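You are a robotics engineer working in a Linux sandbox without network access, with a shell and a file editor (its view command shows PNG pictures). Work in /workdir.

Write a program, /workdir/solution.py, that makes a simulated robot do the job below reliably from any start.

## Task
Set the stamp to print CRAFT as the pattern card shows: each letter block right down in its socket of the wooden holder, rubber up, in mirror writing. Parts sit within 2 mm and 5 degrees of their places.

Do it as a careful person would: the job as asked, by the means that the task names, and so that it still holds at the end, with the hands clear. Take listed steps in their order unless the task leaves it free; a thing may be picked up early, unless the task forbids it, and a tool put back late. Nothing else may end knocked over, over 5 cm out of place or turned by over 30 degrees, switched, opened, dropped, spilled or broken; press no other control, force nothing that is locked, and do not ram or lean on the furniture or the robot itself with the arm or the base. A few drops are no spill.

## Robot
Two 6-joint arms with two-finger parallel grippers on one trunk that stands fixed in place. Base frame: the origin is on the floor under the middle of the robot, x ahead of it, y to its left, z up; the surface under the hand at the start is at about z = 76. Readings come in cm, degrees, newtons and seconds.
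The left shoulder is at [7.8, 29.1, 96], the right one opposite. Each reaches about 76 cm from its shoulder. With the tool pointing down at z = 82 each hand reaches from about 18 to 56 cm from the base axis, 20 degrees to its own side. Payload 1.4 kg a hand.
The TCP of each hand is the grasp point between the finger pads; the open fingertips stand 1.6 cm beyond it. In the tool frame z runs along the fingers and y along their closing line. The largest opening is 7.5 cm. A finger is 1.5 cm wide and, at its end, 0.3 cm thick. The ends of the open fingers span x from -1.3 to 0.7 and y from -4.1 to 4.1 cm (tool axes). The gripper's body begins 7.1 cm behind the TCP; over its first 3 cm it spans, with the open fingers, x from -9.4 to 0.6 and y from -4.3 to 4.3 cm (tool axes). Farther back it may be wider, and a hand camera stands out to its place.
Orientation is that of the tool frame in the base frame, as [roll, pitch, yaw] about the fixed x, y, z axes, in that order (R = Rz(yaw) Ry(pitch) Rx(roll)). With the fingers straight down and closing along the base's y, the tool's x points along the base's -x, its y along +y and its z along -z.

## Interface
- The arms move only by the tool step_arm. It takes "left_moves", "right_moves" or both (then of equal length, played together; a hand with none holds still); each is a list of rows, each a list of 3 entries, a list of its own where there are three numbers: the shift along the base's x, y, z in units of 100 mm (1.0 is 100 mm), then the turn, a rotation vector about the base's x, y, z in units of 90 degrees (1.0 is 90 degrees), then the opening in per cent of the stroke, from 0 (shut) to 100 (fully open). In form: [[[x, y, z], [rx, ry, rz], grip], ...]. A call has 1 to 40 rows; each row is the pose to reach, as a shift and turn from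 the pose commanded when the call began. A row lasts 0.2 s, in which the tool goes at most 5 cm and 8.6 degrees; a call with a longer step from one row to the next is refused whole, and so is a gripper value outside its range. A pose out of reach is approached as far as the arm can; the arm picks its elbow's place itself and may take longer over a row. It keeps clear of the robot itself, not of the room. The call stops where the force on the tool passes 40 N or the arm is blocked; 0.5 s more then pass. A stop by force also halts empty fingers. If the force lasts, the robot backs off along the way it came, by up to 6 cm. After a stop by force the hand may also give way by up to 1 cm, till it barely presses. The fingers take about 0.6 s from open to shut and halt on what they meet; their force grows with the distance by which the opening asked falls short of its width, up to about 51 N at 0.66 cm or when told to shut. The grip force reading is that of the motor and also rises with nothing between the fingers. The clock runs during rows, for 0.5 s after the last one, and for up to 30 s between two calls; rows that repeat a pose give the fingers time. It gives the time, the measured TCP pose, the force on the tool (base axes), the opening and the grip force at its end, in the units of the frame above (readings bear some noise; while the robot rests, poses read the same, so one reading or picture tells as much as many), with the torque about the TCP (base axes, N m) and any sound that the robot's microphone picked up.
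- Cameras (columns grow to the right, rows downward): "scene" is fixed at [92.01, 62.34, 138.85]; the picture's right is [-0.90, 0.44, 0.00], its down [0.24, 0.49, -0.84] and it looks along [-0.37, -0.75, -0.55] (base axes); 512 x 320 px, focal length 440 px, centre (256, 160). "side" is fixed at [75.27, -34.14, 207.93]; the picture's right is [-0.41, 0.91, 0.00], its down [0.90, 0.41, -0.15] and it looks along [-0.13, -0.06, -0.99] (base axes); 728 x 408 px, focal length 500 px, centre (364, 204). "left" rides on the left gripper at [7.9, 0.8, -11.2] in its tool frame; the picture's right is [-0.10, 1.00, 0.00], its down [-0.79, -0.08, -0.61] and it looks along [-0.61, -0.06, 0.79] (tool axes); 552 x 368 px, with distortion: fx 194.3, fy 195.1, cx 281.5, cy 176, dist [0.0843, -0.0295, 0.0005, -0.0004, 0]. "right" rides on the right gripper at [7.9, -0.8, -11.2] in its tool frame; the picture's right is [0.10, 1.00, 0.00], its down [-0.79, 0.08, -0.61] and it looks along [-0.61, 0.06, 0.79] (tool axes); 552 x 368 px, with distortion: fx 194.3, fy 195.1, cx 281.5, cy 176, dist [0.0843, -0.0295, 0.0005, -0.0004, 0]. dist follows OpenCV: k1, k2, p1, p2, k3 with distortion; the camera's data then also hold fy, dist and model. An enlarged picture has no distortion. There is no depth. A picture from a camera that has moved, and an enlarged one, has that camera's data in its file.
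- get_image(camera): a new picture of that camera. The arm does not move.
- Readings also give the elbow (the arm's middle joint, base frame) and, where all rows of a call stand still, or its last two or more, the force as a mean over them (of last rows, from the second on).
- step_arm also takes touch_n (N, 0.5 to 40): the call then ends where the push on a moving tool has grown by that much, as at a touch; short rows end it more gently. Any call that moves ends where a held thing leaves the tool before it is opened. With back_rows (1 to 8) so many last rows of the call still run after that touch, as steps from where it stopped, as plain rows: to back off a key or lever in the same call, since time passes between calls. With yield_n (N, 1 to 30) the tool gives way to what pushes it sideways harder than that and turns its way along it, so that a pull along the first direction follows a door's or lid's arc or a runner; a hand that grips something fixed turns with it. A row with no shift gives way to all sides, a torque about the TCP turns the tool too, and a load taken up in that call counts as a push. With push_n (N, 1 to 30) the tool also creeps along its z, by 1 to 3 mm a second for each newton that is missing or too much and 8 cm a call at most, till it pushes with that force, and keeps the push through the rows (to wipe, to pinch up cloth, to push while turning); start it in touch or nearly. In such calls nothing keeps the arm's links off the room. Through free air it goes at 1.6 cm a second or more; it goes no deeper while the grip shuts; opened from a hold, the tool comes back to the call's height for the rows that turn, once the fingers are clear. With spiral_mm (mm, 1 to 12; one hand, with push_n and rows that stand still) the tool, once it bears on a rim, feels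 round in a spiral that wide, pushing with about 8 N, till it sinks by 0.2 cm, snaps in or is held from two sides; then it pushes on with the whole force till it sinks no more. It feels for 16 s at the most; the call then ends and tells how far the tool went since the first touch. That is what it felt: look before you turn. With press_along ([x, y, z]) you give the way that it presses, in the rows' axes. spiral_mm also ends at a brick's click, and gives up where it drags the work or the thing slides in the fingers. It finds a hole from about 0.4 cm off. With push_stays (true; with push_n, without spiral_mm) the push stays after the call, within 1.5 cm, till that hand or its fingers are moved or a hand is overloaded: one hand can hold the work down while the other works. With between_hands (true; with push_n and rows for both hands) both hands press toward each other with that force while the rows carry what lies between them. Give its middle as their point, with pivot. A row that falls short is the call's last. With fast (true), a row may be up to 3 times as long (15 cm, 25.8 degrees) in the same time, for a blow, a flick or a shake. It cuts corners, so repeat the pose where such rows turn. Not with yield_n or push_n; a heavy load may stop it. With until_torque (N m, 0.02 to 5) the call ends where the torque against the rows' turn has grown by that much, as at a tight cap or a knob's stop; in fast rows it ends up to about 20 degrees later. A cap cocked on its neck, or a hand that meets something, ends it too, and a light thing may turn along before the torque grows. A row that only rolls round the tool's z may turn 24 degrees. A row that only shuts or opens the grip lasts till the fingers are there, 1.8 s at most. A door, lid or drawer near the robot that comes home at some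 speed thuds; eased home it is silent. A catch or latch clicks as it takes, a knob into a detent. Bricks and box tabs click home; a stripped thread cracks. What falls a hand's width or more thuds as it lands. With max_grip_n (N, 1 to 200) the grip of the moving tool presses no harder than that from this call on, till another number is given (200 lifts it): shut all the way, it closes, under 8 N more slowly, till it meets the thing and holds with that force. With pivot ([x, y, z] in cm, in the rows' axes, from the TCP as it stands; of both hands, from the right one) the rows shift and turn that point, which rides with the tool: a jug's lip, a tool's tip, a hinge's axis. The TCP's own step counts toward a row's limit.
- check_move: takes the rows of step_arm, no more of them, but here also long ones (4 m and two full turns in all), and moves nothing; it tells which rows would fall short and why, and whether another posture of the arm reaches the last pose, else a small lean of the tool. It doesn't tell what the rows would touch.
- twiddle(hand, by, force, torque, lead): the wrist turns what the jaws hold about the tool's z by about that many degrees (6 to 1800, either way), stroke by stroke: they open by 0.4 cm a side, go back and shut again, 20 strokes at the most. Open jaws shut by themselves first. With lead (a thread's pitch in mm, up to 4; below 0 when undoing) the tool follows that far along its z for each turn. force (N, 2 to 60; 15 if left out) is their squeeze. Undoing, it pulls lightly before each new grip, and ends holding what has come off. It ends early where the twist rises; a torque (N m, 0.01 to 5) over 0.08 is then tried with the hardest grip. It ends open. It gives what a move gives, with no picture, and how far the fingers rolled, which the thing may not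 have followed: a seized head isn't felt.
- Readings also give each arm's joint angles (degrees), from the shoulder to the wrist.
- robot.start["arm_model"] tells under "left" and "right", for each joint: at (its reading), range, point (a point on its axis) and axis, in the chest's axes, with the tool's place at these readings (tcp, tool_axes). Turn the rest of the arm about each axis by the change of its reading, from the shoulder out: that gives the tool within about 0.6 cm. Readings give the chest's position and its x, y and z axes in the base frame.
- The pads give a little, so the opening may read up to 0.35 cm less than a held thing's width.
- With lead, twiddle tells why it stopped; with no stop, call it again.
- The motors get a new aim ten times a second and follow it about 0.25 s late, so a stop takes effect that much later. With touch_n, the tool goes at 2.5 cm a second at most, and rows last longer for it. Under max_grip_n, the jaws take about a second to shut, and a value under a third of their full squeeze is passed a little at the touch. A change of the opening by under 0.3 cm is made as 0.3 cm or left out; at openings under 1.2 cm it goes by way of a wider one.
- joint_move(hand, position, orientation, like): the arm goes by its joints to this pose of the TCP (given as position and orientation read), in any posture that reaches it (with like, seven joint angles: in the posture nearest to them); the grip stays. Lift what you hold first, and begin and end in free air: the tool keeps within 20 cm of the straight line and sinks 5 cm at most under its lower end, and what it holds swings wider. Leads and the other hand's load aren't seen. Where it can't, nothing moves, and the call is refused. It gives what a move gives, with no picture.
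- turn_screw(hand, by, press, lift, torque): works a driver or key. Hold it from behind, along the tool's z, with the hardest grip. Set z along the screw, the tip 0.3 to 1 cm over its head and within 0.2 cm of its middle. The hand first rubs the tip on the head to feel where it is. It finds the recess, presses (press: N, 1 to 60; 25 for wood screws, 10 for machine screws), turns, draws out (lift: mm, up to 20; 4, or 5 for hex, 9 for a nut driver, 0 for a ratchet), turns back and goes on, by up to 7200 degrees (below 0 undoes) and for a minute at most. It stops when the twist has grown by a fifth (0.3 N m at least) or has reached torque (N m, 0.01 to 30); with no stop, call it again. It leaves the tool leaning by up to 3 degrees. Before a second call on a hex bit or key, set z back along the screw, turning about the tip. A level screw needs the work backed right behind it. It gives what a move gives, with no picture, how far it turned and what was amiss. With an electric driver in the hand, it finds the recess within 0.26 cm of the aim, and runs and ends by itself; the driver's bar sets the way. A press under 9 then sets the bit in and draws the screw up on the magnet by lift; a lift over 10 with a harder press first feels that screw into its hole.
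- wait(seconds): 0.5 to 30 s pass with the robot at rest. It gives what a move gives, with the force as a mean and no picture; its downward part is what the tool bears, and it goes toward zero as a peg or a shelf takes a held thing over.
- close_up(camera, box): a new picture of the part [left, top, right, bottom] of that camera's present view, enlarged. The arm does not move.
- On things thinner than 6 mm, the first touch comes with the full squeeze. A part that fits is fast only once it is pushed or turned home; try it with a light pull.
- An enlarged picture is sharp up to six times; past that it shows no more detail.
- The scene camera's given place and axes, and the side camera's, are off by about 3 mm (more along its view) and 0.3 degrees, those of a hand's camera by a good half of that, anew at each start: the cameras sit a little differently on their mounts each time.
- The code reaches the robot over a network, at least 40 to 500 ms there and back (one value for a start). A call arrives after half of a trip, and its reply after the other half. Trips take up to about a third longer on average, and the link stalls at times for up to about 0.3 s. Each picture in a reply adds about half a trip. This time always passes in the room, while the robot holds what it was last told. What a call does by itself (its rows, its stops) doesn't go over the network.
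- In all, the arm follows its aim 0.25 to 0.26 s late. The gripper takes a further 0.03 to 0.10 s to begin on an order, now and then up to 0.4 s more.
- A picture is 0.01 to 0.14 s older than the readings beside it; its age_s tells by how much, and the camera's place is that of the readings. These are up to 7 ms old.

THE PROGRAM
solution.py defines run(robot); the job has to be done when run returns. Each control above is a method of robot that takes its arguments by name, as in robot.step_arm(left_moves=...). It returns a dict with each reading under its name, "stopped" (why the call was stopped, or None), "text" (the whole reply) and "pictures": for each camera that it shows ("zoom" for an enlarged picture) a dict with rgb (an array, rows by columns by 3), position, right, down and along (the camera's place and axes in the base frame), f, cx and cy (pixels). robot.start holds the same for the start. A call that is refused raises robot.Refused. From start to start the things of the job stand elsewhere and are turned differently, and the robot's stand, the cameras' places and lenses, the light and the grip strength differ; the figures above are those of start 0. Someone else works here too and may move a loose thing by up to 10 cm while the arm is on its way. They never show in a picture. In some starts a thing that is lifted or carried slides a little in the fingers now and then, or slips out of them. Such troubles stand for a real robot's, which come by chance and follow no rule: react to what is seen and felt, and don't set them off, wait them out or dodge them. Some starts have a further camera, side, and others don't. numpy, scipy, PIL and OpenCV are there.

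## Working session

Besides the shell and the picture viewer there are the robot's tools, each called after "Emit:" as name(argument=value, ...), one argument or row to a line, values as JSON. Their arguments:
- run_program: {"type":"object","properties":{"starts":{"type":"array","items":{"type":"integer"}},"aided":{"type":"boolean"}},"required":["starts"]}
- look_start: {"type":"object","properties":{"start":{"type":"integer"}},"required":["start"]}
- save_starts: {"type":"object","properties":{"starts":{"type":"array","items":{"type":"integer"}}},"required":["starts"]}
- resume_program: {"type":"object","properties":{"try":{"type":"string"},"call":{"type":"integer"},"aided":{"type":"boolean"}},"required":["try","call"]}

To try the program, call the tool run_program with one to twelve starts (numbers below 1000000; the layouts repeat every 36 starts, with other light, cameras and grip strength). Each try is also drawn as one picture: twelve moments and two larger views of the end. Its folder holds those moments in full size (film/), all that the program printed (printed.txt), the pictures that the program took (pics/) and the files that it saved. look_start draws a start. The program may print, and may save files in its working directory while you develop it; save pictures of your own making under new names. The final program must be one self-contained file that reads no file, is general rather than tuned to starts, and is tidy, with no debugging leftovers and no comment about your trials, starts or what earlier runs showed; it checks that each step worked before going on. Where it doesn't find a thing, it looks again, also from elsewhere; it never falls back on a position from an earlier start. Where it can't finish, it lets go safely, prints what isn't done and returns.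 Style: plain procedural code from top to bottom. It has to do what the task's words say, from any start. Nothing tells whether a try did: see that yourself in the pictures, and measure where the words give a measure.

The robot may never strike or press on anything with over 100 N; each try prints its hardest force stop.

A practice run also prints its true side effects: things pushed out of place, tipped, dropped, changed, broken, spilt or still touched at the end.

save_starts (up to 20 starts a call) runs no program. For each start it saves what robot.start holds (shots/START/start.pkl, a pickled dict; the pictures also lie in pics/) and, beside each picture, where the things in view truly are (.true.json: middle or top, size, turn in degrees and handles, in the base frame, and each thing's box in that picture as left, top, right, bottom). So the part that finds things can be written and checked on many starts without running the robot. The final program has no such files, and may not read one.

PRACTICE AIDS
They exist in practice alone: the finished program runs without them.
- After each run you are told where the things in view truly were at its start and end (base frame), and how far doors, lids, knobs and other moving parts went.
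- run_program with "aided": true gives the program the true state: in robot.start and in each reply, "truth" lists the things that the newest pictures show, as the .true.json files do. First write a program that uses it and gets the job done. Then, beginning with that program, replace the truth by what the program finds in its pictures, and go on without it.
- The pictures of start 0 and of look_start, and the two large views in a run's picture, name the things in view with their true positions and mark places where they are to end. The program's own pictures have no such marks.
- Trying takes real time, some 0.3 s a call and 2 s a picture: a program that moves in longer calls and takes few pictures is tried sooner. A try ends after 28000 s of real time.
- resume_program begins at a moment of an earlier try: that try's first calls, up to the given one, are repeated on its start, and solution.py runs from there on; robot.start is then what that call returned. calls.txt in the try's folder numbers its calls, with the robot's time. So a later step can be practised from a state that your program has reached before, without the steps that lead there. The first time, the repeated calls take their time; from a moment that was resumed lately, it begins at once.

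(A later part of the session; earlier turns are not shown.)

```bash
cd /workdir && cat src/20_vision.py src/25_holder.py
```

```text
# ---------------------------------------------------------------- pictures

def table_colour(rgb):
    """The colour in which a camera sees the table, scaled to a red of 1."""
    hue, saturation, value = cv2.split(cv2.cvtColor(np.float32(rgb) / 255, cv2.COLOR_RGB2HSV))
    colour = np.median(rgb[(abs(hue - 180) > 160) & (abs(saturation - 0.41) < 0.19) & (value > 0.3)], 0)
    return colour / colour[0]


def make_view(picture, camera, table):
    """An undistorted picture with its camera's pose, and its colours measured against the table's."""
    rgb = cv2.GaussianBlur(np.float32(picture["rgb"] / table / 255), (0, 0), 0.7)
    smooth = cv2.GaussianBlur(rgb, (0, 0), 0.7)
    hue, saturation, _ = cv2.split(cv2.cvtColor(smooth, cv2.COLOR_RGB2HSV))
    return {"rgb": rgb * TABLE_TINT, "hue": (hue + 30) % 360 - 30, "saturation": saturation,
            "value": (smooth * TABLE_TINT).max(2), "hidden": np.zeros(hue.shape, np.uint8), "camera": camera,
            "f": picture["f"], "centre": np.array([picture["cx"], picture["cy"]]) - 0.5}


def project(view, points):
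    local = carry(inv(view["camera"]), points)
    return local[..., :2] / np.maximum(local[..., 2:], 0.1) * view["f"] + view["centre"]


def on_level(view, pixels, height):
    """Where the rays through these pixels meet the level plane at that height."""
    flat = (np.asarray(pixels) - view["centre"]) / view["f"]
    rays = np.concatenate([flat, np.ones_like(flat[..., :1])], -1) @ view["camera"][:3, :3].T
    eye = view["camera"][:3, 3]
    return eye + rays * ((height - eye[2]) / np.minimum(rays[..., 2:], -0.02))


def sample(image, pixels, outside=0.0):
    flat = np.float32(pixels).reshape(-1, pixels.shape[-2], 2)
    values = cv2.remap(np.float32(image), flat, None, cv2.INTER_LINEAR, borderValue=(outside,) * 3)
    return values.reshape(pixels.shape[:-1] + image.shape[2:])


def cover(view, solids, margin):
    """Mask of what convex solids, each given by its corners, cover in a view."""
    mask = np.zeros(view["hue"].shape, np.uint8)
    for points in solids:
        hull = cv2.convexHull(np.int32(np.round(project(view, points))))
        cv2.fillConvexPoly(mask, hull, 1)
        cv2.polylines(mask, [hull], True, 1, 2 * margin + 1)
    return mask


def coloured(view, name):
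    """How much each pixel has one of the named colours, from 0 to 1."""
    low, high, least = COLOURS[name]
    return (ramp(view["hue"], low - 2, low + 2) * ramp(view["hue"], high + 2, high - 2)
            * ramp(view["saturation"], least - 0.05, least + 0.05) * ramp(view["value"], 0.03, 0.07))


def dark(view):
    """How much each pixel looks like a rubber letter."""
    level = np.percentile(view["value"], 85)
    return ramp(view["value"], 0.6 * level, 0.42 * level) * coloured(view, "grey") * ramp(view["saturation"], 0.6, 0.5)


def black(view):
    """How much each pixel looks like the holder's sockets, whose outer walls take on the table's tint."""
    level = np.percentile(view["value"], 85)
    return np.maximum(dark(view), ramp(view["value"], 0.38 * level, 0.28 * level) * (1 - coloured(view, "wood")))


# ---------------------------------------------------------------- fitting outlines

def outline(view, points, radius):
    """Points along the outline of a convex solid: in space, in the picture, and their outward normals."""
    pixels = project(view, points)
    hull = cv2.convexHull(np.float32(pixels), returnPoints=False).ravel()
    places, normals = [], []
    for a, b in zip(hull, np.roll(hull, -1)):
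        along = pixels[b] - pixels[a]
        length = norm(along)
        for share in np.linspace(3, length - 3, int(np.clip(length / 4, 0, 60))) / length:
            places.append(points[a] + share * (points[b] - points[a]))
            normals.append([along[1] / length, -along[0] / length])
    places, normals = np.reshape(places, (-1, 3)), np.reshape(normals, (-1, 2))
    depth = (places - view["camera"][:3, 3]) @ view["camera"][:3, 2]
    return places, project(view, places) + normals * (radius * view["f"] / depth)[:, None], normals


def edge_offsets(view, inside, pixels, normals, reach):
    """How far along each normal the part's edge lies, and whether one is there."""
    offsets = np.arange(-reach - 3, reach + 3.1, 0.5)
    line = pixels[:, None] + offsets[:, None] * normals[:, None]
    aside = normals[:, None, ::-1] * [1.2, -1.2]
    rgb = sum(sample(view["rgb"], line + k * aside) for k in (-1, 0, 1))
    member = sum(sample(inside, line + k * aside) for k in (-1, 0, 1)) / 3
    slope = norm(rgb[:, 7:-5] - rgb[:, 5:-7], axis=2)
    within, beyond = member[:, 1:-11], member[:, 11:-1]
    merit = slope * within * (1.15 - beyond)
    best = merit.argmax(1)[:, None]
    weight = slope ** 3 * (abs(np.arange(slope.shape[1]) - best) <= 2) + 1e-12
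    found = (np.take_along_axis(merit, best, 1) > 0.03) & (np.take_along_axis(within, best, 1) > 0.5)
    seen = ((line[:, [0, -1]] > 1) & (line[:, [0, -1]] < np.array(inside.shape[::-1]) - 2)).all((1, 2))
    return (weight * offsets[6:-6]).sum(1) / weight.sum(1), found[:, 0], seen


def fit_outline(view, pose, parts, spread, reach):
    """Refine a pose until the outlines of its parts lie on the picture's edges.

    A part is (corners, edge radius, map of its colour, corners of what covers it). Returns the pose
    and the share of the visible outline that found its edge, in the direction where that is least.
    """
    prior, share = pose, 0.0
    for reach in np.ceil(np.maximum(reach * np.array([1, 1, 0.6, 0.4, 0.2, 0, 0]), 2)):
        slopes, gaps, sides, total = [], [], [], np.eye(2)
        for points, radius, inside, covers in parts:
            places, pixels, normals = outline(view, carry(pose, points), radius)
            if len(places) == 0:
                continue
            gap, found, seen = edge_offsets(view, inside, pixels, normals, reach)
            seen &= sample(view["hidden"] | cover(view, [carry(pose, c) for c in covers], 2), pixels) < 0.5
            total += normals[seen].T @ normals[seen]
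            moved = carry(nudged(pose, np.eye(6) * 0.01) @ inv(pose), places)
            slope = ((project(view, moved) - project(view, places)) * normals).sum(2).T / 0.01
            slopes.append(slope[found & seen])
            gaps.append(gap[found & seen])
            sides.append(normals[found & seen])
        if sum(map(len, gaps)) < 12:
            return pose, 0.0
        slopes, gaps = np.vstack(slopes), np.concatenate(gaps)
        stiffness, step = np.diag(1 / np.square(spread)), np.zeros(6)
        for width in reach * np.array([1, 0.6, 0.4, 0.3]):
            weighted = slopes.T / (1 + ((gaps - slopes @ step) / width) ** 2) ** 2 / reach
            step = np.linalg.solve(weighted @ slopes + stiffness,
                                   weighted @ gaps + stiffness @ difference(prior, pose))
        pose = nudged(pose, step)
        met = np.vstack(sides)[abs(gaps - slopes @ step) < 1]
        share = np.linalg.eigvals(inv(total) @ met.T @ met).real.min()
    return pose, share


# ---------------------------------------------------------------- blocks

def window(view, place, size):
    """A small square view, 96 pixels and that many cm wide, round a place."""
    scale = 96 / (size * view["f"] / norm(place - view["camera"][:3, 3]))
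    shift = 47.5 - scale * project(view, place[None])[0]
    warp = np.array([[scale, 0, shift[0]], [0, scale, shift[1]]])
    small = {key: cv2.warpAffine(view[key], warp, (96, 96), flags=cv2.INTER_NEAREST, borderValue=border)
             for key, border in (("hue", 0), ("saturation", 0), ("value", 0), ("hidden", 1))}
    return {**small, "camera": view["camera"], "f": view["f"] * scale, "centre": view["centre"] * scale + shift}


def letter_strokes(letter):
    """The corners of each straight stroke of a raised letter."""
    strokes = []
    for line in GLYPHS[letter]:
        for a, b in zip(line, line[1:]):
            box = corners(norm(np.subtract(b, a)) / 2 + 0.1, 0.16, PAD[2], LETTER_TOP)
            heading = np.degrees(np.arctan2(b[1] - a[1], b[0] - a[0]))
            strokes.append(carry(frame(turn(Z, heading), [(a[0] + b[0]) / 2, (a[1] + b[1]) / 2, 0]), box))
    return strokes


def paint_block(view, poses, strokes):
    """For each pose a picture of the block: 1 for its body, 2 for its pad, 3 for its letter."""
    solids = np.array([BODY_CORNERS * 0.98, PAD_CORNERS] + strokes)
    pixels = np.int32(16 * project(view, carry(poses, solids.reshape(-1, 3)))).reshape(len(poses), -1, 8, 2)
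    facing = carry(inv(poses), view["camera"][None, :3, 3])[:, 0, 2] > BODY[2]
    labels = np.zeros((len(poses),) + view["hue"].shape, np.uint8)
    for label, shapes, front in zip(labels, pixels, facing):
        for i in range(len(solids))[::1 if front else -1]:
            cv2.fillConvexPoly(label, cv2.convexHull(shapes[i]), min(i + 1, 3), cv2.LINE_8, 4)
    return labels


def block_scores(view, maps, poses, strokes=()):
    """How much of the picture a block in each pose explains."""
    labels = paint_block(view, poses, list(strokes)).reshape(len(poses), -1)
    return sum((labels == kind + 1) @ fitness.ravel() for kind, fitness in enumerate(maps))


def letter_match(view, letter, pose):
    """Correlation between the pad's brightness and the letter, or 0 where the pad can't be seen."""
    label = paint_block(view, pose[None], letter_strokes(letter))[0] * (view["hidden"] == 0)
    face = cv2.erode(np.uint8(label >= 2), np.ones((3, 3))) > 0
    if (label[face] == 2).sum() < 20 or (label[face] == 3).sum() < 20:
        return 0.0
    return float(np.corrcoef(view["value"][face], label[face] == 2)[0, 1])


def block_parts(view, letter, pose):
    """The parts of a block whose outlines can be seen."""
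    letter_box = corners(0.75, 1.0, PAD[2], LETTER_TOP)
    body = BODY_CORNERS - EDGE_RADIUS * np.sign(BODY_CORNERS)
    eye = carry(inv(pose), view["camera"][None, :3, 3])[0]
    parts = [(body, EDGE_RADIUS, coloured(view, letter), [PAD_CORNERS, letter_box] if eye[2] > BODY[2] else [])]
    if eye[2] - PAD[2] > 0.15 * norm(eye):
        parts.append((PAD_CORNERS, 0, coloured(view, "pad"), [letter_box]))
    return parts


def search(score_of, poses, spread, keep):
    """The best poses after a random local search round the most promising of these."""
    dice = np.random.default_rng(0)
    poses = poses[np.argsort(-score_of(poses))[:keep]]
    for width in (1, 1, 0.8, 0.6, 0.5, 0.4, 0.3, 0.2):
        steps = dice.normal(size=(len(poses) * 25, 6)) * spread * width
        steps[::25] = 0
        tries = nudged(np.repeat(poses, 25, 0), steps)
        scores = score_of(tries).reshape(-1, 25)
        poses = tries.reshape(-1, 25, 4, 4)[np.arange(len(poses)), scores.argmax(1)]
        poses = poses[np.argsort(-scores.max(1))[:max(4, int(0.8 * len(poses)))]]
    return poses


def fit_block(view, letter, guesses, expected=None):
    """The block's pose in a view, starting from guesses, with measures of how sure it is.

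    Where the picture doesn't tell on which side the rubber is, the expected pose decides.
    """
    middle = np.median(guesses[:, :3, 3], 0)
    small = window(view, middle, 7.5)
    rubber, pale = dark(small), coloured(small, "pad")
    maps = [np.float32((fitness - 0.5) * (1 - small["hidden"]) * 2 * (7.5 / 96) ** 2)
            for fitness in (coloured(small, letter) * (1 - rubber), np.maximum(pale, 0.6 * rubber),
                            np.maximum(0.8 * pale, rubber))]
    reach = 0.25 * view["f"] / norm(middle - view["camera"][:3, 3])
    fits = []
    for pose in search(lambda poses: block_scores(small, maps, poses), guesses, [0.15, 0.15, 0.4, 5, 5, 5], 14):
        for _ in range(2):
            pose, share = fit_outline(view, pose, block_parts(view, letter, pose), [1, 1, 1, 10, 10, 10], reach)
            twins = pose @ TWINS
            matches = np.array([letter_match(small, letter, twin) for twin in twins])
            scores = block_scores(small, maps, twins, letter_strokes(letter))
            if expected is not None:
                scores += 0.4 * (angle_between(twins, expected) < 45)
            faces = scores.reshape(4, 2).max(1)
            face = faces.argmax()
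            best = 2 * face + (scores + matches)[2 * face:2 * face + 2].argmax()
            pose = twins[best]
            if face == 0:
                break
        fits.append({"pose": pose, "share": share, "merit": scores[best] + 3 * share + 2 * matches[best],
                     "sure": faces[face] - np.sort(faces)[-2], "match": matches[best], "score": scores[best]})
    return max(fits, key=lambda fit: fit["merit"])


def resting_poses(view, middle):
    """Every way in which a block can rest with its coloured sides centred on that pixel."""
    place = on_level(view, middle, TABLE + 1.8)
    poses = frame(turn(Z, np.arange(0, 180, 10))[:, None] @ RESTS, place).reshape(-1, 4, 4)
    small = window(view, place, 7.5)
    centres = np.array([np.argwhere(label == 1).mean(0)[::-1] for label in paint_block(small, poses, [])])
    return shifted(poses, place - on_level(small, centres, TABLE + 1.8))


def patches(view, letter):
    """The middles of the patches of a block's colour that are about as large as a block."""
    mask = (coloured(view, letter) > 0.5) & (view["hidden"] == 0)
    _, _, stats, middles = cv2.connectedComponentsWithStats(np.uint8(mask))
    places = on_level(view, middles, TABLE + 1.8)
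    scale = (places - view["camera"][:3, 3]) @ view["camera"][:3, 2] / view["f"]
    areas = stats[:, cv2.CC_STAT_AREA] * scale ** 2
    likely = (areas > 0.6) & (areas < 40) & (stats[:, 2:4].max(1) * scale < 9) & on_table(places)
    return [middles[i] for i in np.argsort(-areas) if i > 0 and likely[i]]


def on_table(places):
    return (abs(places[..., :2] - [48, 0]) < [32, 48]).all(-1)


def find_block(view, letter, expected=None):
    """The best fit of a letter's block anywhere in a close view, or None."""
    fits = [fit_block(view, letter, resting_poses(view, middle), expected) for middle in patches(view, letter)[:3]]
    fits = [fit for fit in fits if fit["share"] > 0.55 and fit["score"] > 3.5]
    return max(fits, key=lambda fit: fit["merit"], default=None)


def levelled(view, letter, pose):
    """The pose refitted with one face level, if it is nearly so."""
    level = squared(pose, Z)
    if angle_between(level, pose) > 8:
        return pose
    return fit_outline(view, level, block_parts(view, letter, level), [1, 1, 1, 0.1, 0.1, 10], 4)[0]


# ---------------------------------------------------------------- holder and card

def socket(letter):
    """The pose, in the holder's frame, of a letter's block when it is right down."""
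    return frame(place=[(2 - WORD.index(letter)) * PITCH, 0, BODY[2] - SOCKET_DEPTH])


def agreement(view, marks):
    """A score for poses of a thing, from groups of its points, each with a map of what should be seen there."""
    marks = [(fitness * (1 - view["hidden"]), points) for fitness, points in marks]
    return lambda poses: sum(sample(fitness, project(view, carry(poses, points))).mean(1) for fitness, points in marks)


def holder_score(view, seated):
    along = np.linspace(-2.35, 2.35, 15) * PITCH
    walls = black(view)
    inside = np.maximum.reduce([walls] + [coloured(view, name) for name in seated + ["pad"] * bool(seated)])
    marks = [(0.8 * (inside - 0.5), lattice(along, (-1.3, 0, 1.3), [0])),
             (0.4 * (walls - 0.5), lattice(along, [-1.6], [-0.5])),
             (0.4 * (0.5 - walls), lattice((-8.1, 8.1), np.linspace(-1.5, 1.5, 8), [0])),
             (0.4 * (0.5 - walls), lattice(along, (-2.9, 2.9), [-1.3]))]
    marks += [(0.3 * (coloured(view, letter) - 0.3), carry(socket(letter), lattice((-0.6, 0.6), [-1.4], (0.2, 0.9))))
              for letter in seated]
    return agreement(view, marks)


def holder_parts(view, seated):
    """The holder's black parts, each covered by the other and by the blocks seated in it."""
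    blocks = [carry(socket(letter), corners(BODY[0], BODY[1], SOCKET_DEPTH - BODY[2], LETTER_TOP)) for letter in seated]
    walls, inset = black(view), [0.99, 0.97, 1]
    return [(WALLS, 0, walls, blocks + [PLATE * inset]), (PLATE, 0, walls, blocks + [WALLS * inset])]


def fit_holder(view, guesses, seated):
    """The holder's pose in a view, starting from guesses, or None."""
    if len(guesses) == 0:
        return None
    score_of, parts, fits = holder_score(view, seated), holder_parts(view, seated), []
    best = search(score_of, guesses, [0.4, 0.4, 0.4, 0.5, 0.5, 3], 8)[:3]
    for pose in [*best, *best[0] @ frame(place=np.outer([-0.7, 0.7], X))]:
        for reach in np.array([0.5, 0.25]) * view["f"] / norm(pose[:3, 3] - view["camera"][:3, 3]):
            pose, share = fit_outline(view, pose, parts, [2, 2, 2, 3, 3, 10], reach)
        fits.append((share, pose))
    share, pose = max(fits, key=lambda fit: fit[0] + score_of(fit[1][None])[0])
    print("   holder share %.2f score %.2f" % (share, score_of(pose[None])[0]), np.round([f[0] for f in fits], 2))  # DEBUG
    return pose if share > 0.55 and score_of(pose[None])[0] > 0.45 else None


def holder_guesses(view):
    """Poses of the holder on each dark patch of a view."""
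    places = on_level(view, np.argwhere((black(view) > 0.5) & (view["hidden"] == 0))[:, ::-1], TABLE + RIM - 0.5)
    places = np.unique(np.round(places[on_table(places), :2] / 0.8), axis=0) * 0.8
    places = np.column_stack([places, np.full(len(places), TABLE + RIM)])[::len(places) // 800 + 1]
    return frame(turn(Z, np.arange(-175, 0, 7))[:, None], places).reshape(-1, 4, 4)


def find_card(view):
    """The pose of the middle of the card's foot in a wide view, or None."""
    def face(across, shares):
        return np.array([(x, (share - 1) * CARD[1], share * CARD[2]) for x in across for share in shares])

    pale = coloured(view, "pad") * (1 - dark(view))
    marks = [(pale - 0.5, np.vstack([face(np.linspace(-9, 9, 10), (0.04, 0.34)), face((-9.5, 9.5), (0.2, 0.5, 0.7, 0.9))])),
             (0.5 - pale, np.vstack([face((-11, 11), (0.05, 0.3, 0.6, 0.9)), face(np.linspace(-9, 9, 7), [-0.1])]))]
    marks += [(0.3 * cv2.dilate(coloured(view, letter), np.ones((5, 5))),
               face((2 - i) * 3.45 + np.array([-1.2, 1.2]), (0.5, 0.6, 0.7))) for i, letter in enumerate(WORD)]
    score_of = agreement(view, marks)
    places = lattice(np.arange(26, 70, 2), np.arange(-60, 60, 2), [TABLE])
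    guesses = frame(turn(Z, np.arange(-140, -35, 10))[:, None], places).reshape(-1, 4, 4)
    poses = search(score_of, guesses, [1, 1, 0, 0, 0, 4], 10)
    return poses[0] if score_of(poses[:1])[0] > 1.1 else None
```

```bash
cd /workdir && cat src/30_motion.py src/35_plan.py
```

```text
# ---------------------------------------------------------------- moving an arm

class Trouble(Exception):
    """A step didn't work out."""


def camera_pose(picture):
    axes = np.column_stack([picture["right"], picture["down"], picture["along"]])
    return frame(Rotation.from_matrix(axes).as_matrix(), picture["position"])


def make_arm(robot, hand):
    """An arm's state. Its true joint angles are the ones read plus the offsets."""
    picture = robot.start["pictures"][hand]
    arm = {"robot": robot, "hand": hand, "offsets": np.zeros(6), "bias": np.zeros(6), "held": None,
           "lens": picture, "table": table_colour(picture["rgb"])}
    take_readings(arm, robot.start)
    arm.update(command=arm["read"], grip=min(arm["opening"], STROKE), mount=inv(tool(arm)) @ camera_pose(picture))
    return arm


def take_readings(arm, reply):
    hand = arm["hand"]
    rotation = Rotation.from_euler("xyz", reply[hand + "_orientation"], degrees=True).as_matrix()
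    arm.update(read=inverse(hand, frame(rotation, reply[hand + "_position"])), opening=reply[hand + "_opening"])


def joints(arm):
    return arm["read"] + arm["offsets"]


def aimed(arm):
    return arm["command"] + arm["offsets"] - arm["bias"]


def tool(arm):
    return forward(arm["hand"], joints(arm))


def send(arm, commands, grips):
    """Play joint commands and openings, one a row."""
    hand = arm["hand"]
    for first in range(0, len(commands), 40):
        part = slice(first, first + 40)
        steps = difference(forward(hand, commands[part]), forward(hand, arm["command"]))
        rows = [[list(step[:3] / 10), list(step[3:] / 90), 100 * grip / STROKE] for step, grip in zip(steps, grips[part])]
        reply = arm["robot"].step_arm(**{hand + "_moves": rows})
        take_readings(arm, reply)
        arm["command"] = commands[part][-1]
        if reply["stopped"]:
            arm["command"] = arm["read"]
            raise Trouble("the %s arm was stopped: %s" % (hand, reply["stopped"]))


def play(arm, aims, pace=0.7):
    """Lead the joints through these aims, at that share of the greatest speed."""
    commands = [arm["command"]]
    for command in np.clip(np.array(aims) - arm["offsets"] + arm["bias"], JOINT_LOW, JOINT_HIGH):
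        poses = forward(arm["hand"], np.linspace(commands[-1], command, 11))
        step = difference(poses[1:], poses[:-1])
        rows = 10 * max(norm(step[:, :3], axis=1).max() / 5, norm(step[:, 3:], axis=1).max() / 8.6,
                        abs(command - commands[-1]).max() / 86) / pace
        commands += list(np.linspace(commands[-1], command, int(rows) + 2)[1:])
    send(arm, np.array(commands[1:]), np.full(len(commands) - 1, arm["grip"]))


def set_grip(arm, opening, rows=2):
    grips = np.linspace(arm["opening"], opening, rows + 1)[1:]
    arm["grip"] = opening
    send(arm, np.tile(arm["command"], (rows + 1, 1)), np.clip(np.append(grips, opening), 0, STROKE))


def drive(arm, goal, pace=0.25, which=ALL_JOINTS):
    """Move some joints straight to a goal, aiming ahead by what friction holds each one back."""
    start = joints(arm)
    lead = FRICTION * np.clip((goal - start) / 0.4, -1, 1)
    play(arm, np.where(which, [start + 0.8 * lead] + [goal + lead] * 4, aimed(arm)), pace)


def relax(arm):
    """Aim where the arm is, so that it neither presses nor creeps."""
    play(arm, [joints(arm)])


def reach(arm, pose, tolerance=np.inf):
    """Take the tool a short way to a pose, and correct it until it is that near."""
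    for _ in range(4):
        drive(arm, inverse(arm["hand"], pose))
        if norm(tool(arm)[:3, 3] - pose[:3, 3]) < tolerance:
            break


def settle(arm, goal, which=ALL_JOINTS):
    """Bring some joints exactly to a goal, by a fading wobble that frees them from friction."""
    sizes = np.linspace(2.1, 0.7, 10) * (-1) ** np.arange(10)
    wobble = np.repeat(np.outer(sizes, [0.48, 1.2, -0.95, 0.66, 0.62, 0.58]), 2, 0)
    play(arm, np.where(which, goal + np.vstack([wobble, np.zeros((2, 6))]), aimed(arm)), 0.98)
    arm["bias"] = arm["bias"] + 0.5 * which * np.clip(goal - joints(arm), -1.5, 1.5)


def above(pose, height=HOVER):
    """A pose of the tool raised by that much, and drawn back a little if it leans."""
    return shifted(pose, height * (Z - 0.3 * pose[..., :3, 2] * [1, 1, 0]))


# ---------------------------------------------------------------- keeping clear

def gripper_points():
    """Points on the hand in the tool frame, and the share of the opening by which each moves along y."""
    heights = np.append(np.linspace(1.6, -3.7, 9), -5.5)
    cuts = zip(heights, *(np.interp(-heights, -FINGER[:, 0], FINGER[:, k]) for k in (1, 2, 3)))
    finger = np.vstack([lattice(np.linspace(back, front, int(2.5 - back / 2)), [thick], [z]) for z, back, front, thick in cuts])
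    housing = np.vstack([lattice(np.linspace(-10, 1, 5), np.linspace(-5, 5, 5), [-6.6]),
                         lattice((-10.5, -4.5, 1.5), (-5.8, 5.8), (-9, -12)), lattice([-10.5], [0], (-10, -14, -18)),
                         lattice((6, 10.2), (-3, 0, 3), (-9.3, -13))])
    return np.vstack([finger, finger * [1, -1, 1], housing]), np.repeat([0.5, -0.5, 0], [len(finger)] * 2 + [len(housing)])


def obstacles(world, skip):
    """Boxes round the known things, each as its pose and its half sizes."""
    blocks = [pose for letter, pose in world["blocks"].items() if letter != skip]
    blocks += [world["holder"] @ socket(letter) for letter in world["seated"]]
    boxes = [(pose @ frame(place=0.14 * Z), BODY + 0.14 * Z) for pose in blocks]
    if world["holder"] is not None:
        boxes.append((shifted(world["holder"], -RIM / 2 * Z), [7.3, 2.2, RIM / 2]))
    if world["card"] is not None:
        boxes += [(shifted(world["card"], CARD[2] * (1 - share) / 2 * Z), CARD * [1, share + 0.25, (1 - share) / 2])
                  for share in (0, 0.25, 0.5, 0.75)]
    return boxes


def clearance(world, tools, openings, skip=None, held=None):
    """For each pose of the tool, how near the hand and what it holds come to the table or a thing."""
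    points, slides = gripper_points()
    if held is not None:
        block = carry(held, lattice((-1, 0, 1), (-1, 0, 1), (-1, 1)) * BODY)
        points, slides = np.vstack([points, block]), np.append(slides, np.zeros(len(block)))
    points = carry(tools, points + np.multiply.outer(np.multiply.outer(openings, slides), Y))
    gaps = points[..., 2] - TABLE + 0.3
    for pose, half in obstacles(world, skip):
        near = (points[..., 2] < pose[2, 3] + max(half) + 3) & (abs(points[..., 0] - pose[0, 3]) < norm(half) + 3)
        outside = abs(carry(inv(pose), points[near])) - half
        gaps[near] = np.minimum(gaps[near], norm(np.maximum(outside, 0), axis=1) + np.minimum(outside.max(1), 0))
    return gaps.min(-1)


def tool_costs(world, arm, tools, openings, skip):
    """How awkward each pose of the tool is; infinite if it, or the way up from it, is barred."""
    shape, tools = tools.shape[:-2], tools.reshape(-1, 4, 4)
    lean = np.degrees(np.arccos(np.clip(-tools[:, 2, 2], -1, 1)))
    chosen = np.flatnonzero(lean < 62)
    angles = inverse(arm["hand"], np.array([tools[chosen], above(tools[chosen])]))
    room = np.minimum(leeway(angles), leeway(angles - arm["offsets"])).min(0)
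    chosen, room = chosen[room > 2], room[room > 2]
    gap = clearance(world, tools[chosen], np.broadcast_to(openings, shape).ravel()[chosen], skip)
    costs = np.full(len(tools), np.inf)
    costs[chosen] = np.where(gap > 0, (lean[chosen] / 40) ** 2 + ramp(room, 14, 2) + 5 * ramp(gap, 1.1, 0) ** 2, np.inf)
    return costs.reshape(shape)


def travel(world, arm, goal):
    """Take an arm to these joint angles, as high as is needed to pass over everything."""
    for other in world["arms"]:
        if other is not arm:
            park(world, other)
    start = joints(arm)
    letter, held = arm["held"] or (None, None)
    for rise in np.outer([0, 3, 6, 10, 15, 21, 28], SHOULDER):
        path = forward(arm["hand"], np.linspace(start - rise, goal - rise, 40))
        if clearance(world, path, arm["opening"], letter, held).min() > 2.5:
            break
    lead = FRICTION * np.clip((goal - start) / 0.4, -1, 1)
    if rise.any():
        lead[1] = FRICTION[1]
    play(arm, [start - rise, goal - rise] + [goal + lead] * 4)


def park(world, arm):
    """Put an arm up and out of the other one's way."""
    side = np.sign(BASES[arm["hand"]][1])
    goal = inverse(arm["hand"], pointing([25, 38 * side, 100], 20 * side, 5))
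    if abs(goal - joints(arm)).max() > 10:
        travel({**world, "arms": []}, arm, goal)


# ---------------------------------------------------------------- planning grasps

def grasp_poses():
    """Poses of the tool in a block's frame: four ways to lay the jaws on its sides, every 10 degrees round."""
    rotations = turn(Z, [0, 90, 180, 270])[:, None] @ DOWN @ turn(Y, np.arange(0, 360, 10))
    return frame(rotations, -rotations @ FINGERTIP)


def opening_for(tools, block):
    """The opening that leaves the fingers room on both sides of a block."""
    return 2 * abs(np.einsum("...i,...ij->...j", tools[..., :3, 1], block[..., :3, :3])) @ BODY + FINGER_ROOM


def free_spots(world, letter):
    """Some places on the bare table with much room round them, within reach."""
    room = cv2.distanceTransform(np.uint8(world["free"]), cv2.DIST_L2, 5).ravel() * CELL
    for pose, half in obstacles(world, letter):
        room = np.minimum(room, norm(np.maximum(abs(carry(inv(pose), CELLS)) - half, 0), axis=1))
    ranges = np.array([norm(CELLS[:, :2] - base[:2], axis=1) for base in BASES.values()])
    merit = np.minimum(room, 7) - 0.25 * np.maximum(ranges.max(0) - 42, 0)
    merit[(room < 3.2) | (ranges.min(0) < 24) | (ranges.min(0) > 52)] = -np.inf
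    spots = []
    while len(spots) < 10 and merit.max() > -np.inf:
        spots.append(CELLS[merit.argmax()])
        merit[norm(CELLS - spots[-1], axis=1) < 6] = -np.inf
    return np.reshape(spots, (-1, 3))


def socket_costs(world, arm, letter, grasps):
    """How awkward it is to set a block into its socket with each of these grasps."""
    tools = shifted(world["holder"] @ socket(letter) @ grasps, 1.5 * Z)
    square = (abs(grasps[..., 0, 1]) > 0.99) & (grasps[..., 2, 2] < -0.72) & (grasps[..., 1, 0] < 0)
    square &= carry(grasps, FINGERTIP[None])[..., 0, 2] > -0.4
    lean = np.degrees(np.arcsin(np.clip(grasps[..., 1, 2], -1, 1)))
    costs = tool_costs({**world, "seated": []}, arm, tools, 2 * BODY[0] - 0.6, letter)
    costs += np.where(leeway(inverse(arm["hand"], shifted(tools, -2 * Z)) - arm["offsets"]) > 2, 0, np.inf)
    return np.where(square, costs + ((lean - 5) / 14) ** 2, np.inf)


def make_plan(world, letter):
    """The cost of getting a block into its socket, from each grasp and from each rest on a free spot.

    Putting it down and taking it anew hands it to the other arm, turns it, or rolls it over.
    """
    grasps = grasp_poses()
    heights = np.outer(abs(RESTS[:, 2]) @ BODY + [0, 0, 0, 0, 0, LETTER_TOP - BODY[2]], Z)
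    rests = frame(turn(Z, np.arange(0, 360, 20))[:, None] @ RESTS, free_spots(world, letter)[:, None, None] + heights)
    rests = rests.reshape(-1, 4, 4)
    tools = rests[:, None, None] @ grasps
    steps = [tool_costs(world, arm, tools, opening_for(grasps, np.eye(4)), letter) for arm in world["arms"]]
    from_grasp = [socket_costs(world, arm, letter, grasps) for arm in world["arms"]]
    for _ in range(4):
        from_rest = REGRASP + np.min([(step + cost).min((1, 2)) for step, cost in zip(steps, from_grasp)], 0)
        for i, step in enumerate(steps):
            put = (step + from_rest[:, None, None]).min(0, initial=np.inf)
            tipped = [np.roll(put, tip // 10, 1) + tipping_cost(tip) for tip in TIPS]
            from_grasp[i] = np.min([from_grasp[i]] + tipped, 0)
    return {"from_grasp": from_grasp, "rests": rests, "from_rest": from_rest}


def tipping_cost(tip):
    return (tip / 17) ** 2


def choose_grasp(world, plan, letter):
    """The arm, the pose of its tool and the opening with which to take a block.

    A block that is hard to get at may be taken askew, or by the very tips of the fingers.
    """
    block = world["blocks"][letter]
    askew, tilt, short = lattice((0, -14, 14, -28, 28), (0, 3), (0, 0.5, 0.9)).T
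    tools = frame(turn(Z, askew) @ block[:3, :3], block[:3, 3])[:, None, None] @ grasp_poses()
    tools = tools @ (frame(place=FINGERTIP) @ frame(turn(Y, -tilt), np.outer(short, -Z)) @ frame(place=-FINGERTIP))[:, None, None]
    openings = opening_for(tools, block)
    costs = []
    for arm, onward in zip(world["arms"], plan["from_grasp"]):
        cost = tool_costs(world, arm, tools, openings, letter) + onward
        costs.append(cost + (1.5 * np.sqrt(abs(askew)) + tilt / 3 + 6 * short)[:, None, None]
                     + ramp(angle_between(tools, tool(arm)), 0, 25))
    best = np.unravel_index(np.argmin(costs), np.shape(costs))
    if np.isinf(np.min(costs)):
        raise Trouble("there is no way to take block " + letter)
    print("  grasp", letter, world["arms"][best[0]]["hand"], "askew/tilt/short", askew[best[1]], tilt[best[1]], short[best[1]], "k", best[2], "phi", best[3] * 10, "cost %.1f" % np.min(costs), inverse(world["arms"][best[0]]["hand"], tools[best[1:]]).round())  # DEBUG
    return world["arms"][best[0]], tools[best[1:]], openings[best[1:]]


def choose_rest(world, plan, arm):
    """The cost of the best way to put the held block down, and the pose of the tool for it."""
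    letter, held = arm["held"]
    tools = plan["rests"][:, None] @ inv(held)
    pivot = frame(place=held[:3, 3])
    tools = tools @ pivot @ frame(turn(Y, TIPS)) @ inv(pivot)
    tools = shifted(tools, (TABLE - carry(tools @ held, BODY_CORNERS)[..., 2].min(-1))[..., None] * Z)
    costs = tool_costs(world, arm, tools, arm["opening"] + FINGER_ROOM, letter)
    costs += plan["from_rest"][:, None] + tipping_cost(TIPS)
    best = np.unravel_index(costs.argmin(), costs.shape)
    print("  rest", plan["rests"][best[0]][:3, 3], "up", plan["rests"][best[0]][2, :3], "tip", TIPS[best[1]], "cost %.1f" % costs.min(), inverse(arm["hand"], tools[best]).round())  # DEBUG
    return costs[best], tools[best], plan["rests"][best[0]]
```

```bash
cd /workdir && cat src/40_look.py src/50_handle.py; cat dev/first.py dev/log.py tools/build.py
```

```text
# ---------------------------------------------------------------- looking

def hand_solids(opening):
    """The hand as convex solids in the tool frame."""
    solids = [lattice((-9.4, 0.7), (-4.8, 4.8), (-5.9, -15))]
    for side in (-1, 1):
        cuts = [lattice((back, front), side * (opening / 2 + np.array([0, thick])), [z]) for z, back, front, thick in FINGER]
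        solids += [np.vstack(pair) for pair in zip(cuts, cuts[1:])]
    return solids


def hide(view, solids, margin):
    """The view with what these solids cover, and that many cm round them, marked as hidden."""
    distance = norm(np.mean(solids[-1], 0) - view["camera"][:3, 3])
    return {**view, "hidden": view["hidden"] | cover(view, solids, int(margin * view["f"] / distance))}


def look(arm, points=None):
    """A view from the hand's camera: all that it sees, or the part that shows these points."""
    lens, hand = arm["lens"], arm["hand"]
    middle = half = np.array(lens["rgb"].shape[1::-1]) / 2
    if points is not None:
        local = carry(inv(tool(arm) @ arm["mount"]), points)
        flat = local[:, :2] / np.maximum(local[:, 2:], 1)
        spread = np.polyval([lens["dist"][1], lens["dist"][0], 1], np.minimum((flat ** 2).sum(1, keepdims=True), 2))
        pixels = [lens["cx"], lens["cy"]] + lens["f"] * spread * flat
        part = half * np.clip((np.ptp(pixels, axis=0) / half).max() / 2, 1 / 6, 1)
        middle, half = np.clip((pixels.min(0) + pixels.max(0)) / 2, part, 2 * half - part), part
    box = [int(round(edge)) for edge in np.concatenate([middle - half, middle + half])]
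    picture = arm["robot"].close_up(camera=hand, box=box)["pictures"]["zoom"]
    arm["read"] = inverse(hand, camera_pose(picture) @ inv(arm["mount"]))
    view = make_view(picture, tool(arm) @ arm["mount"], arm["table"])
    solids = hand_solids(arm["opening"]) + ([carry(arm["held"][1], BODY_CORNERS * [1, 1, 1.15])] if arm["held"] else [])
    return hide(view, [carry(tool(arm), solid) for solid in solids], 0.3)


def around(place, radius):
    return place + radius * np.vstack([np.eye(3), -np.eye(3)])


def view_from(world, arm, place, roll, distance):
    """Bring the camera to about that distance from a place, with the hand rolled aside by that angle."""
    heading = np.degrees(np.arctan2(*(place - BASES[arm["hand"]])[1::-1]))
    rotations = turn(Z, heading) @ turn(Y, -np.arange(0, 55, 6))[:, None] @ turn(Z, roll) @ DOWN
    further = np.arange(0, 45, 4)
    targets = arm["mount"][:3, 3] + np.outer(distance + further, turn(Y, -18) @ Z)
    tools = frame(rotations, place - (rotations @ targets[..., None])[..., 0])
    costs = tool_costs(world, arm, tools, arm["opening"], None) + further / 8
    costs[clearance(world, tools, arm["opening"]) < 2.5] = np.inf
    if np.isinf(costs.min()):
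        return False
    travel(world, arm, inverse(arm["hand"], tools[np.unravel_index(costs.argmin(), costs.shape)]))
    return True


def see_holder(world, arm, anywhere):
    """Find the holder from where the arm is, near its known place or anywhere. True if it was found."""
    rough = world["holder"]
    if anywhere:
        view = look(arm)
        guesses = holder_guesses(view)
        if len(guesses) == 0:
            return False
        rough = search(holder_score(view, world["seated"]), guesses, [0.4, 0.4, 0.3, 0, 0, 3], 10)[0]
    view = look(arm, carry(rough, corners(8.5, 3.2, -2.5, 1)))
    pose = fit_holder(view, np.tile(rough, (8, 1, 1)), world["seated"])
    print("  holder", None if pose is None else difference(pose, frame(turn(Z, -90))))  # DEBUG
    if pose is not None:
        world["holder"] = pose
    return pose is not None


def card_face(world):
    return carry(world["card"], np.vstack([corners(CARD[0], CARD[1], 0, 0), corners(CARD[0], 0, 0, CARD[2])]))


def see_block(world, arm, letter, place):
    """The fit of a letter's block from a close look at a place, or None."""
    view = look(arm, around(place, 4.5))
    if world["card"] is not None:
        view = hide(view, [card_face(world)], 1.0)
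    fit = find_block(view, letter, world["blocks"].get(letter))
    print("  saw", letter, place, fit and "%s up %s " % (fit["pose"][:3, 3], fit["pose"][2, :3]) + " ".join("%s %.2f" % item for item in list(fit.items())[1:]))  # DEBUG
    if fit is None or abs(fit["pose"][2, 3] - TABLE - 3) > 3.5:
        return None
    return {**fit, "pose": levelled(view, letter, fit["pose"])}


def bare(view):
    """Mask of the bare table."""
    return (view["saturation"] < 0.17) & (view["value"] > 0.12) & (view["hidden"] == 0)


def scan(world, arm, letters):
    """Look over all that the arm's camera sees for the card, the bare table and these blocks.

    Returns for each letter the fits that may be its block.
    """
    view = look(arm)
    if world["card"] is None:
        world["card"] = find_card(view)
    if world["card"] is not None:
        view = hide(view, [card_face(world)], 1.0)
    world["free"] |= sample(bare(view), project(view, CELLS.reshape(GRID + (3,)))) > 0.5
    fits = {letter: [] for letter in letters}
    for letter in letters:
        for middle in patches(view, letter)[:6]:
            fit = see_block(world, arm, letter, on_level(view, middle, TABLE + 1.8))
            fits[letter] += [fit] if fit else []
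            if fit and fit["match"] > 0.6:
                break
    return fits


def lookouts(arm):
    """Joint angles from which an arm sees its half of the table, the most telling first."""
    side = np.sign(BASES[arm["hand"]][1])
    places = [(33, 13, 110, -10, 20), (30, 12, 100, -10, 0), (30, 26, 105, 5, 10), (38, 2, 104, -35, 15)]
    return [inverse(arm["hand"], pointing([x, side * y, z], side * heading, lean)) for x, y, z, heading, lean in places]


def calibrate(world, arm):
    """Find the offsets of an arm's joint readings from three views of the holder."""
    hand, known = arm["hand"], world["holder"]
    for goal in lookouts(arm):
        travel(world, arm, goal)
        if not see_holder(world, arm, True):
            continue
        sights = [(arm["read"], inv(tool(arm)) @ world["holder"])]
        for roll in (40, -40, 0):
            if view_from(world, arm, world["holder"][:3, 3], roll, 25) and see_holder(world, arm, True):
                sights.append((arm["read"], inv(tool(arm)) @ world["holder"]))
        readings, seen = (np.array(column) for column in zip(*sights))
        spread = np.outer(norm(seen[:, :3, 3], axis=1) + 15, [1, 1, 1.7, 0, 0, 0]) / 200 + [0, 0, 0, 1.2, 1.2, 0.5]

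        def holder_at(values):
            return frame(turn(Z, values[8]), [values[6], values[7], TABLE + RIM])

        def errors(values):
            misfit = difference(forward(hand, readings + values[:6]) @ seen, holder_at(values)) / spread
            tie = [] if known is None else np.tanh(difference(holder_at(values), known) / 0.6)
            return np.concatenate([misfit.ravel(), values[:6] / ENCODER_ERROR, tie])

        first = difference(world["holder"], np.eye(4))
        result = least_squares(errors, np.concatenate([arm["offsets"], first[[0, 1, 5]]]))
        print(" calibrated", hand, len(sights), result.x, abs(result.fun).max())  # DEBUG
        if len(sights) >= 3 and abs(result.fun).max() < 5:
            arm["offsets"], world["holder"] = result.x[:6], holder_at(result.x)
            return
    raise Trouble("the holder can't be made out")


def survey(world, wanted):
    """Look for blocks from one lookout after the other, till each of them is recognised."""
    fits = {letter: [] for letter in wanted}
    for number, arm in itertools.product(range(4), world["arms"]):
        unsure = [letter for letter in wanted if not any(fit["match"] > 0.6 for fit in fits[letter])]
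        if (unsure or world["card"] is None) and (number < 2 or not all(fits.values())):
            travel(world, arm, lookouts(arm)[number])
            for letter, more in scan(world, arm, unsure).items():
                fits[letter] += more
                if fits[letter]:
                    world["blocks"][letter] = max(fits[letter], key=lambda fit: fit["match"] + fit["share"])["pose"]


# ---------------------------------------------------------------- taking and putting down

def fit_held(view, letter, held, mount):
    """The pose of a block between the jaws, in the tool frame, or None."""
    view = {**view, "camera": mount}
    guesses = frame(turn(Y, np.arange(-30, 31, 10))[:, None] @ held[:3, :3], held[:3, 3] + lattice((-1, 0, 1), [0], (-1, 0, 1)) / 2)
    fit = fit_block(view, letter, guesses.reshape(-1, 4, 4), held)
    pose = squared(fit["pose"], Y)
    pose, share = fit_outline(view, pose, block_parts(view, letter, pose), [1, 1, 1, 0.4, 10, 0.4], 4)
    print("  held", letter, difference(pose, held), "free", difference(fit["pose"], pose), "share %.2f" % share, " ".join("%s %.2f" % item for item in list(fit.items())[1:]))  # DEBUG
    return pose if share > 0.4 and fit["score"] > 2 else None


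def see_held(arm, covers=()):
    """Check that the block is still between the jaws, and see how it sits there."""
    letter, held = arm["held"]
    pose = None
    if arm["opening"] > 1.6:
        view = look(arm, around((tool(arm) @ held)[:3, 3], 3.5))
        pose = fit_held({**view, "hidden": cover(view, covers, 3)}, letter, held, arm["mount"])
    if pose is None:
        raise Trouble("block %s is not in the fingers" % letter)
    if not covers or (abs(difference(pose, held)) > [0.2, 0.2, 0.2, 3, 3, 3]).any():
        arm["held"] = letter, pose


def refresh(world, arm, letter):
    """Look closely at a block and at what stands next to it. Returns its fit, or None if it isn't there."""
    place = world["blocks"][letter][:3, 3]
    if norm(np.maximum(abs(carry(inv(world["holder"]), place[None])[0, :2]) - [7, 2], 0)) < 8:
        see_holder(world, arm, False)
    for other, pose in world["blocks"].items():
        fit = other != letter and norm(pose[:3, 3] - place) < 9 and see_block(world, arm, other, pose[:3, 3])
        if fit and fit["match"] > 0.6:
            world["blocks"][other] = fit["pose"]
    fit = see_block(world, arm, letter, place)
    if fit:
        world["blocks"][letter] = fit["pose"]
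    return fit


def pick(world, plan, letter):
    """Take a block and lift it. Returns the arm that holds it."""
    hovering = None
    for _ in range(6):
        arm, grasp, opening = choose_grasp(world, plan, letter)
        if arm is hovering and (abs(difference(above(grasp), tool(arm))) < [1.2, 1.2, 1.2, 9, 9, 9]).all():
            break
        travel(world, arm, inverse(arm["hand"], above(grasp)))
        set_grip(arm, opening)
        hovering = arm
        if not refresh(world, arm, letter):
            raise Trouble("block %s is not where it was" % letter)
    else:
        raise Trouble("block %s can't be made out" % letter)
    if abs(opening - arm["grip"]) > 0.3:
        set_grip(arm, opening)
    reach(arm, above(grasp, 2.8), 0.3)
    reach(arm, above(grasp, 0.3), 0.3)
    relax(arm)
    block = world["blocks"][letter]
    fit = see_block(world, arm, letter, block[:3, 3])
    if not fit or norm(difference(fit["pose"], block)[:3]) > 1.2:
        reach(arm, above(grasp))
        raise Trouble("block %s is not between the fingers" % letter)
    grasp = shifted(grasp, difference(fit["pose"], block)[:3])
    world["blocks"][letter] = shifted(block, difference(fit["pose"], block)[:3])
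    if norm(difference(grasp, tool(arm))[:3]) > 0.2:
        reach(arm, grasp, 0.2)
        relax(arm)
    print("  at grasp", difference(tool(arm), grasp), "seen shift", difference(fit["pose"], block))  # DEBUG
    held = squared(inv(tool(arm)) @ world["blocks"][letter], Y)
    arm["held"] = letter, shifted(held, -held[1, 3] * Y)
    set_grip(arm, 1.6, 5)
    set_grip(arm, 0)
    print("  opening", arm["opening"], difference(tool(arm), grasp))  # DEBUG
    reach(arm, above(tool(arm)))
    see_held(arm)
    return arm


def release(arm, opening):
    """Take the strain off the arm, open the jaws and draw them up."""
    relax(arm)
    pose = tool(arm)
    set_grip(arm, opening, 4)
    arm["held"] = None
    reach(arm, above(pose))


def put_down(world, plan, arm):
    """Put the held block down on the table, so that it can be taken in a better way."""
    letter = arm["held"][0]
    for _ in range(6):
        cost, pose, rest = choose_rest(world, plan, arm)
        if np.isinf(cost):
            raise Trouble("there is no room to put block %s down" % letter)
        if (abs(difference(above(pose), tool(arm))) < [1.5, 1.5, 1.5, 12, 12, 12]).all():
            break
        travel(world, arm, inverse(arm["hand"], above(pose)))
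        see_held(arm)
    reach(arm, above(pose, 0.8), 0.3)
    for depth in (0.3, 0.7, 1.1, 1.5):
        drive(arm, inverse(arm["hand"], shifted(pose, -depth * Z)), 0.15)
        print("  down", depth, difference(tool(arm), pose))  # DEBUG
        if tool(arm)[2, 3] > pose[2, 3] - depth + 0.45:
            break
    world["blocks"][letter] = rest
    release(arm, arm["opening"] + FINGER_ROOM)
    refresh(world, arm, letter)


# ---------------------------------------------------------------- setting a block into its socket

def see_fit(world, arm, anywhere=False):
    """Look at the holder and the held block. Returns the block's shift and turn from its seat."""
    if not see_holder(world, arm, anywhere) and (anywhere or not see_holder(world, arm, True)):
        raise Trouble("the holder can't be seen")
    see_held(arm, [carry(world["holder"], FRONT_WALL)])
    letter, held = arm["held"]
    error = difference(inv(world["holder"]) @ tool(arm) @ held, socket(letter))
    print("  fit", error, "opening", arm["opening"])  # DEBUG
    return error


def over_socket(world, arm, height):
    """The pose of the tool that holds the block's foot that high over the rim of its socket."""
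    letter, held = arm["held"]
    return world["holder"] @ shifted(socket(letter), (SOCKET_DEPTH + height) * Z) @ inv(held)


def landing(world, arm, angles):
    """Where the block's foot meets the rim, and how it is turned, if only the shoulder moves on from these angles."""
    letter, held = arm["held"]
    path = inv(world["holder"]) @ forward(arm["hand"], angles + np.outer([0, 1], SHOULDER)) @ held
    start, end = difference(path @ frame(place=-BODY[2] * Z), shifted(socket(letter), (SOCKET_DEPTH - BODY[2]) * Z))
    return start + (end - start) * (start[2] + 0.05) / (start[2] - end[2])


def aim_at_socket(world, arm):
    """Turn the wrist until lowering the shoulder alone will take the block into its socket."""
    for _ in range(5):
        relax(arm)
        height = see_fit(world, arm)[2] - SOCKET_DEPTH
        miss = landing(world, arm, joints(arm))
        print("  landing", miss, "height %.2f" % height)  # DEBUG
        if norm(miss[:2]) < 0.07 and abs(miss[5]) < 1:
            return
        if height < 0.35:
            lower(arm, height - 0.7)
        wrist = np.eye(6)[3:]
        step = least_squares(lambda step: landing(world, arm, joints(arm) + step @ wrist)[[0, 1, 5]], np.zeros(3)).x
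        goal = joints(arm) + np.clip(step, -3, 3) @ wrist
        settle(arm, goal, WRIST_JOINTS)
        print("  settled", joints(arm) - goal, "step", step, "expect", landing(world, arm, joints(arm)))  # DEBUG


def lower(arm, depth):
    """Lower the tool by turning the shoulder alone, which leaves the other joints at rest."""
    slope = (forward(arm["hand"], joints(arm) + SHOULDER) - tool(arm))[2, 3]
    drive(arm, joints(arm) - SHOULDER * depth / slope, 0.1, SHOULDER)


def insert(world, arm):
    """Set the held block into its socket, as deep as the fingers fit beside its neighbour, and let go of it."""
    hand, letter = arm["hand"], arm["held"][0]
    for _ in range(3):
        travel(world, arm, inverse(hand, over_socket(world, arm, 5.5)))
        if norm(see_fit(world, arm, True)[:2]) < 2.5:
            break
    for _ in range(4):
        reach(arm, over_socket(world, arm, 2.6), 0.3)
        see_fit(world, arm)
        reach(arm, over_socket(world, arm, 0.8))
        aim_at_socket(world, arm)
        height = (inv(world["holder"]) @ tool(arm) @ arm["held"][1])[2, 3] - BODY[2]
        lower(arm, height + 0.6)
        height = see_fit(world, arm)[2]
        if height > 0.7:
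            drive(arm, inverse(hand, over_socket(world, arm, -1.2)), 0.1)
            height = see_fit(world, arm)[2]
        if height < 0.7:
            break
    else:
        raise Trouble("block %s doesn't go into its socket" % letter)
    print("  tip in block", carry(inv(arm["held"][1]), np.array([[0, 0, 1.6]])))  # DEBUG
    release(arm, 2 * BODY[0] + 0.6)
    world["seated"].append(letter)
    del world["blocks"][letter]
    see_seats(world, arm, [letter])


def fit_seated(view, letter, holder):
    """The pose of a block in or over its socket, or None."""
    guesses = holder @ socket(letter) @ frame(place=np.outer(np.arange(0, 1.3, 0.15), Z))
    fit = fit_block(view, letter, guesses, guesses[0])
    print("  seated", letter, difference(inv(holder) @ fit["pose"], socket(letter)), " ".join("%s %.2f" % item for item in list(fit.items())[1:]))  # DEBUG
    return fit["pose"]


def see_seats(world, arm, letters):
    see_holder(world, arm, False)
    for letter in letters:
        view = look(arm, around((world["holder"] @ socket(letter))[:3, 3], 4))
        fit_seated(hide(view, [carry(world["holder"], FRONT_WALL)], 0.05), letter, world["holder"])


def run(robot):
    arms=[make_arm(robot,h) for h in ("right","left")]
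    world={"arms":arms,"blocks":{},"holder":None,"card":None,"seated":[],"free":np.zeros(GRID,bool)}
    for arm in arms: set_grip(arm,0)
    for arm in arms: calibrate(world,arm)
    survey(world,list(WORD+SPARE_LETTERS))
    for letter in WORD:
        for _ in range(4):
            plan=make_plan(world,letter)
            arm=pick(world,plan,letter)
            if socket_costs(world,arm,letter,inv(arm["held"][1])[None])[0]<choose_rest(world,plan,arm)[0]:
                insert(world,arm); break
            put_down(world,plan,arm)
    arm=arms[0]; set_grip(arm,0)
    for d in (25,18):
        view_from(world,arm,world["holder"][:3,3],0,d); see_seats(world,arm,WORD)


# ---- development logging
import pickle
np.set_printoptions(precision=2, suppress=True, linewidth=170)
CALLS, COUNT = [], [0]
_make_view = make_view
def make_view(picture, camera, table):
    view = _make_view(picture, camera, table)
    view["n"], view["table"] = COUNT[0], table
    COUNT[0] += 1
    return view
def _slim(x):
    if isinstance(x, dict) and "hue" in x:
        return {"view": x.get("n"), "table": x.get("table"), "camera": x["camera"], "f": x["f"], "centre": x["centre"], "hidden": cv2.imencode(".png", x["hidden"])[1]}
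    if isinstance(x, np.ndarray) and x.size > 4000: return x[::len(x) // 200]
    return x
def _logged(function):
    def wrapper(*args):
        result = function(*args)
        CALLS.append((function.__name__, [_slim(a) for a in args], result))
        return result
    return wrapper
for _name in ("fit_holder", "find_block", "find_card", "fit_held", "fit_seated", "spot_is_bare"):
    if _name in globals(): globals()[_name] = _logged(globals()[_name])
_print = print
_LOG = open("log.txt", "w")
def print(*args):
    _print("[%d]" % (COUNT[0] - 1), *args, file=_LOG, flush=True)
    if not str(args[0]).startswith(" "): _print(*args)
_run = run
def run(robot):
    try: _run(robot)
    finally: pickle.dump(CALLS, open("calls.pkl", "wb"))
import sys,glob
parts=sorted(glob.glob('/workdir/src/*.py'))
if len(sys.argv)>1 and sys.argv[1].isdigit(): parts=[p for p in parts if int(p.split('/')[-1][:2])<=int(sys.argv[1])]; sys.argv.pop(1)
open('/workdir/solution.py','w').write(''.join(open(p).read() for p in parts+sys.argv[1:]).rstrip()+'\n')
```

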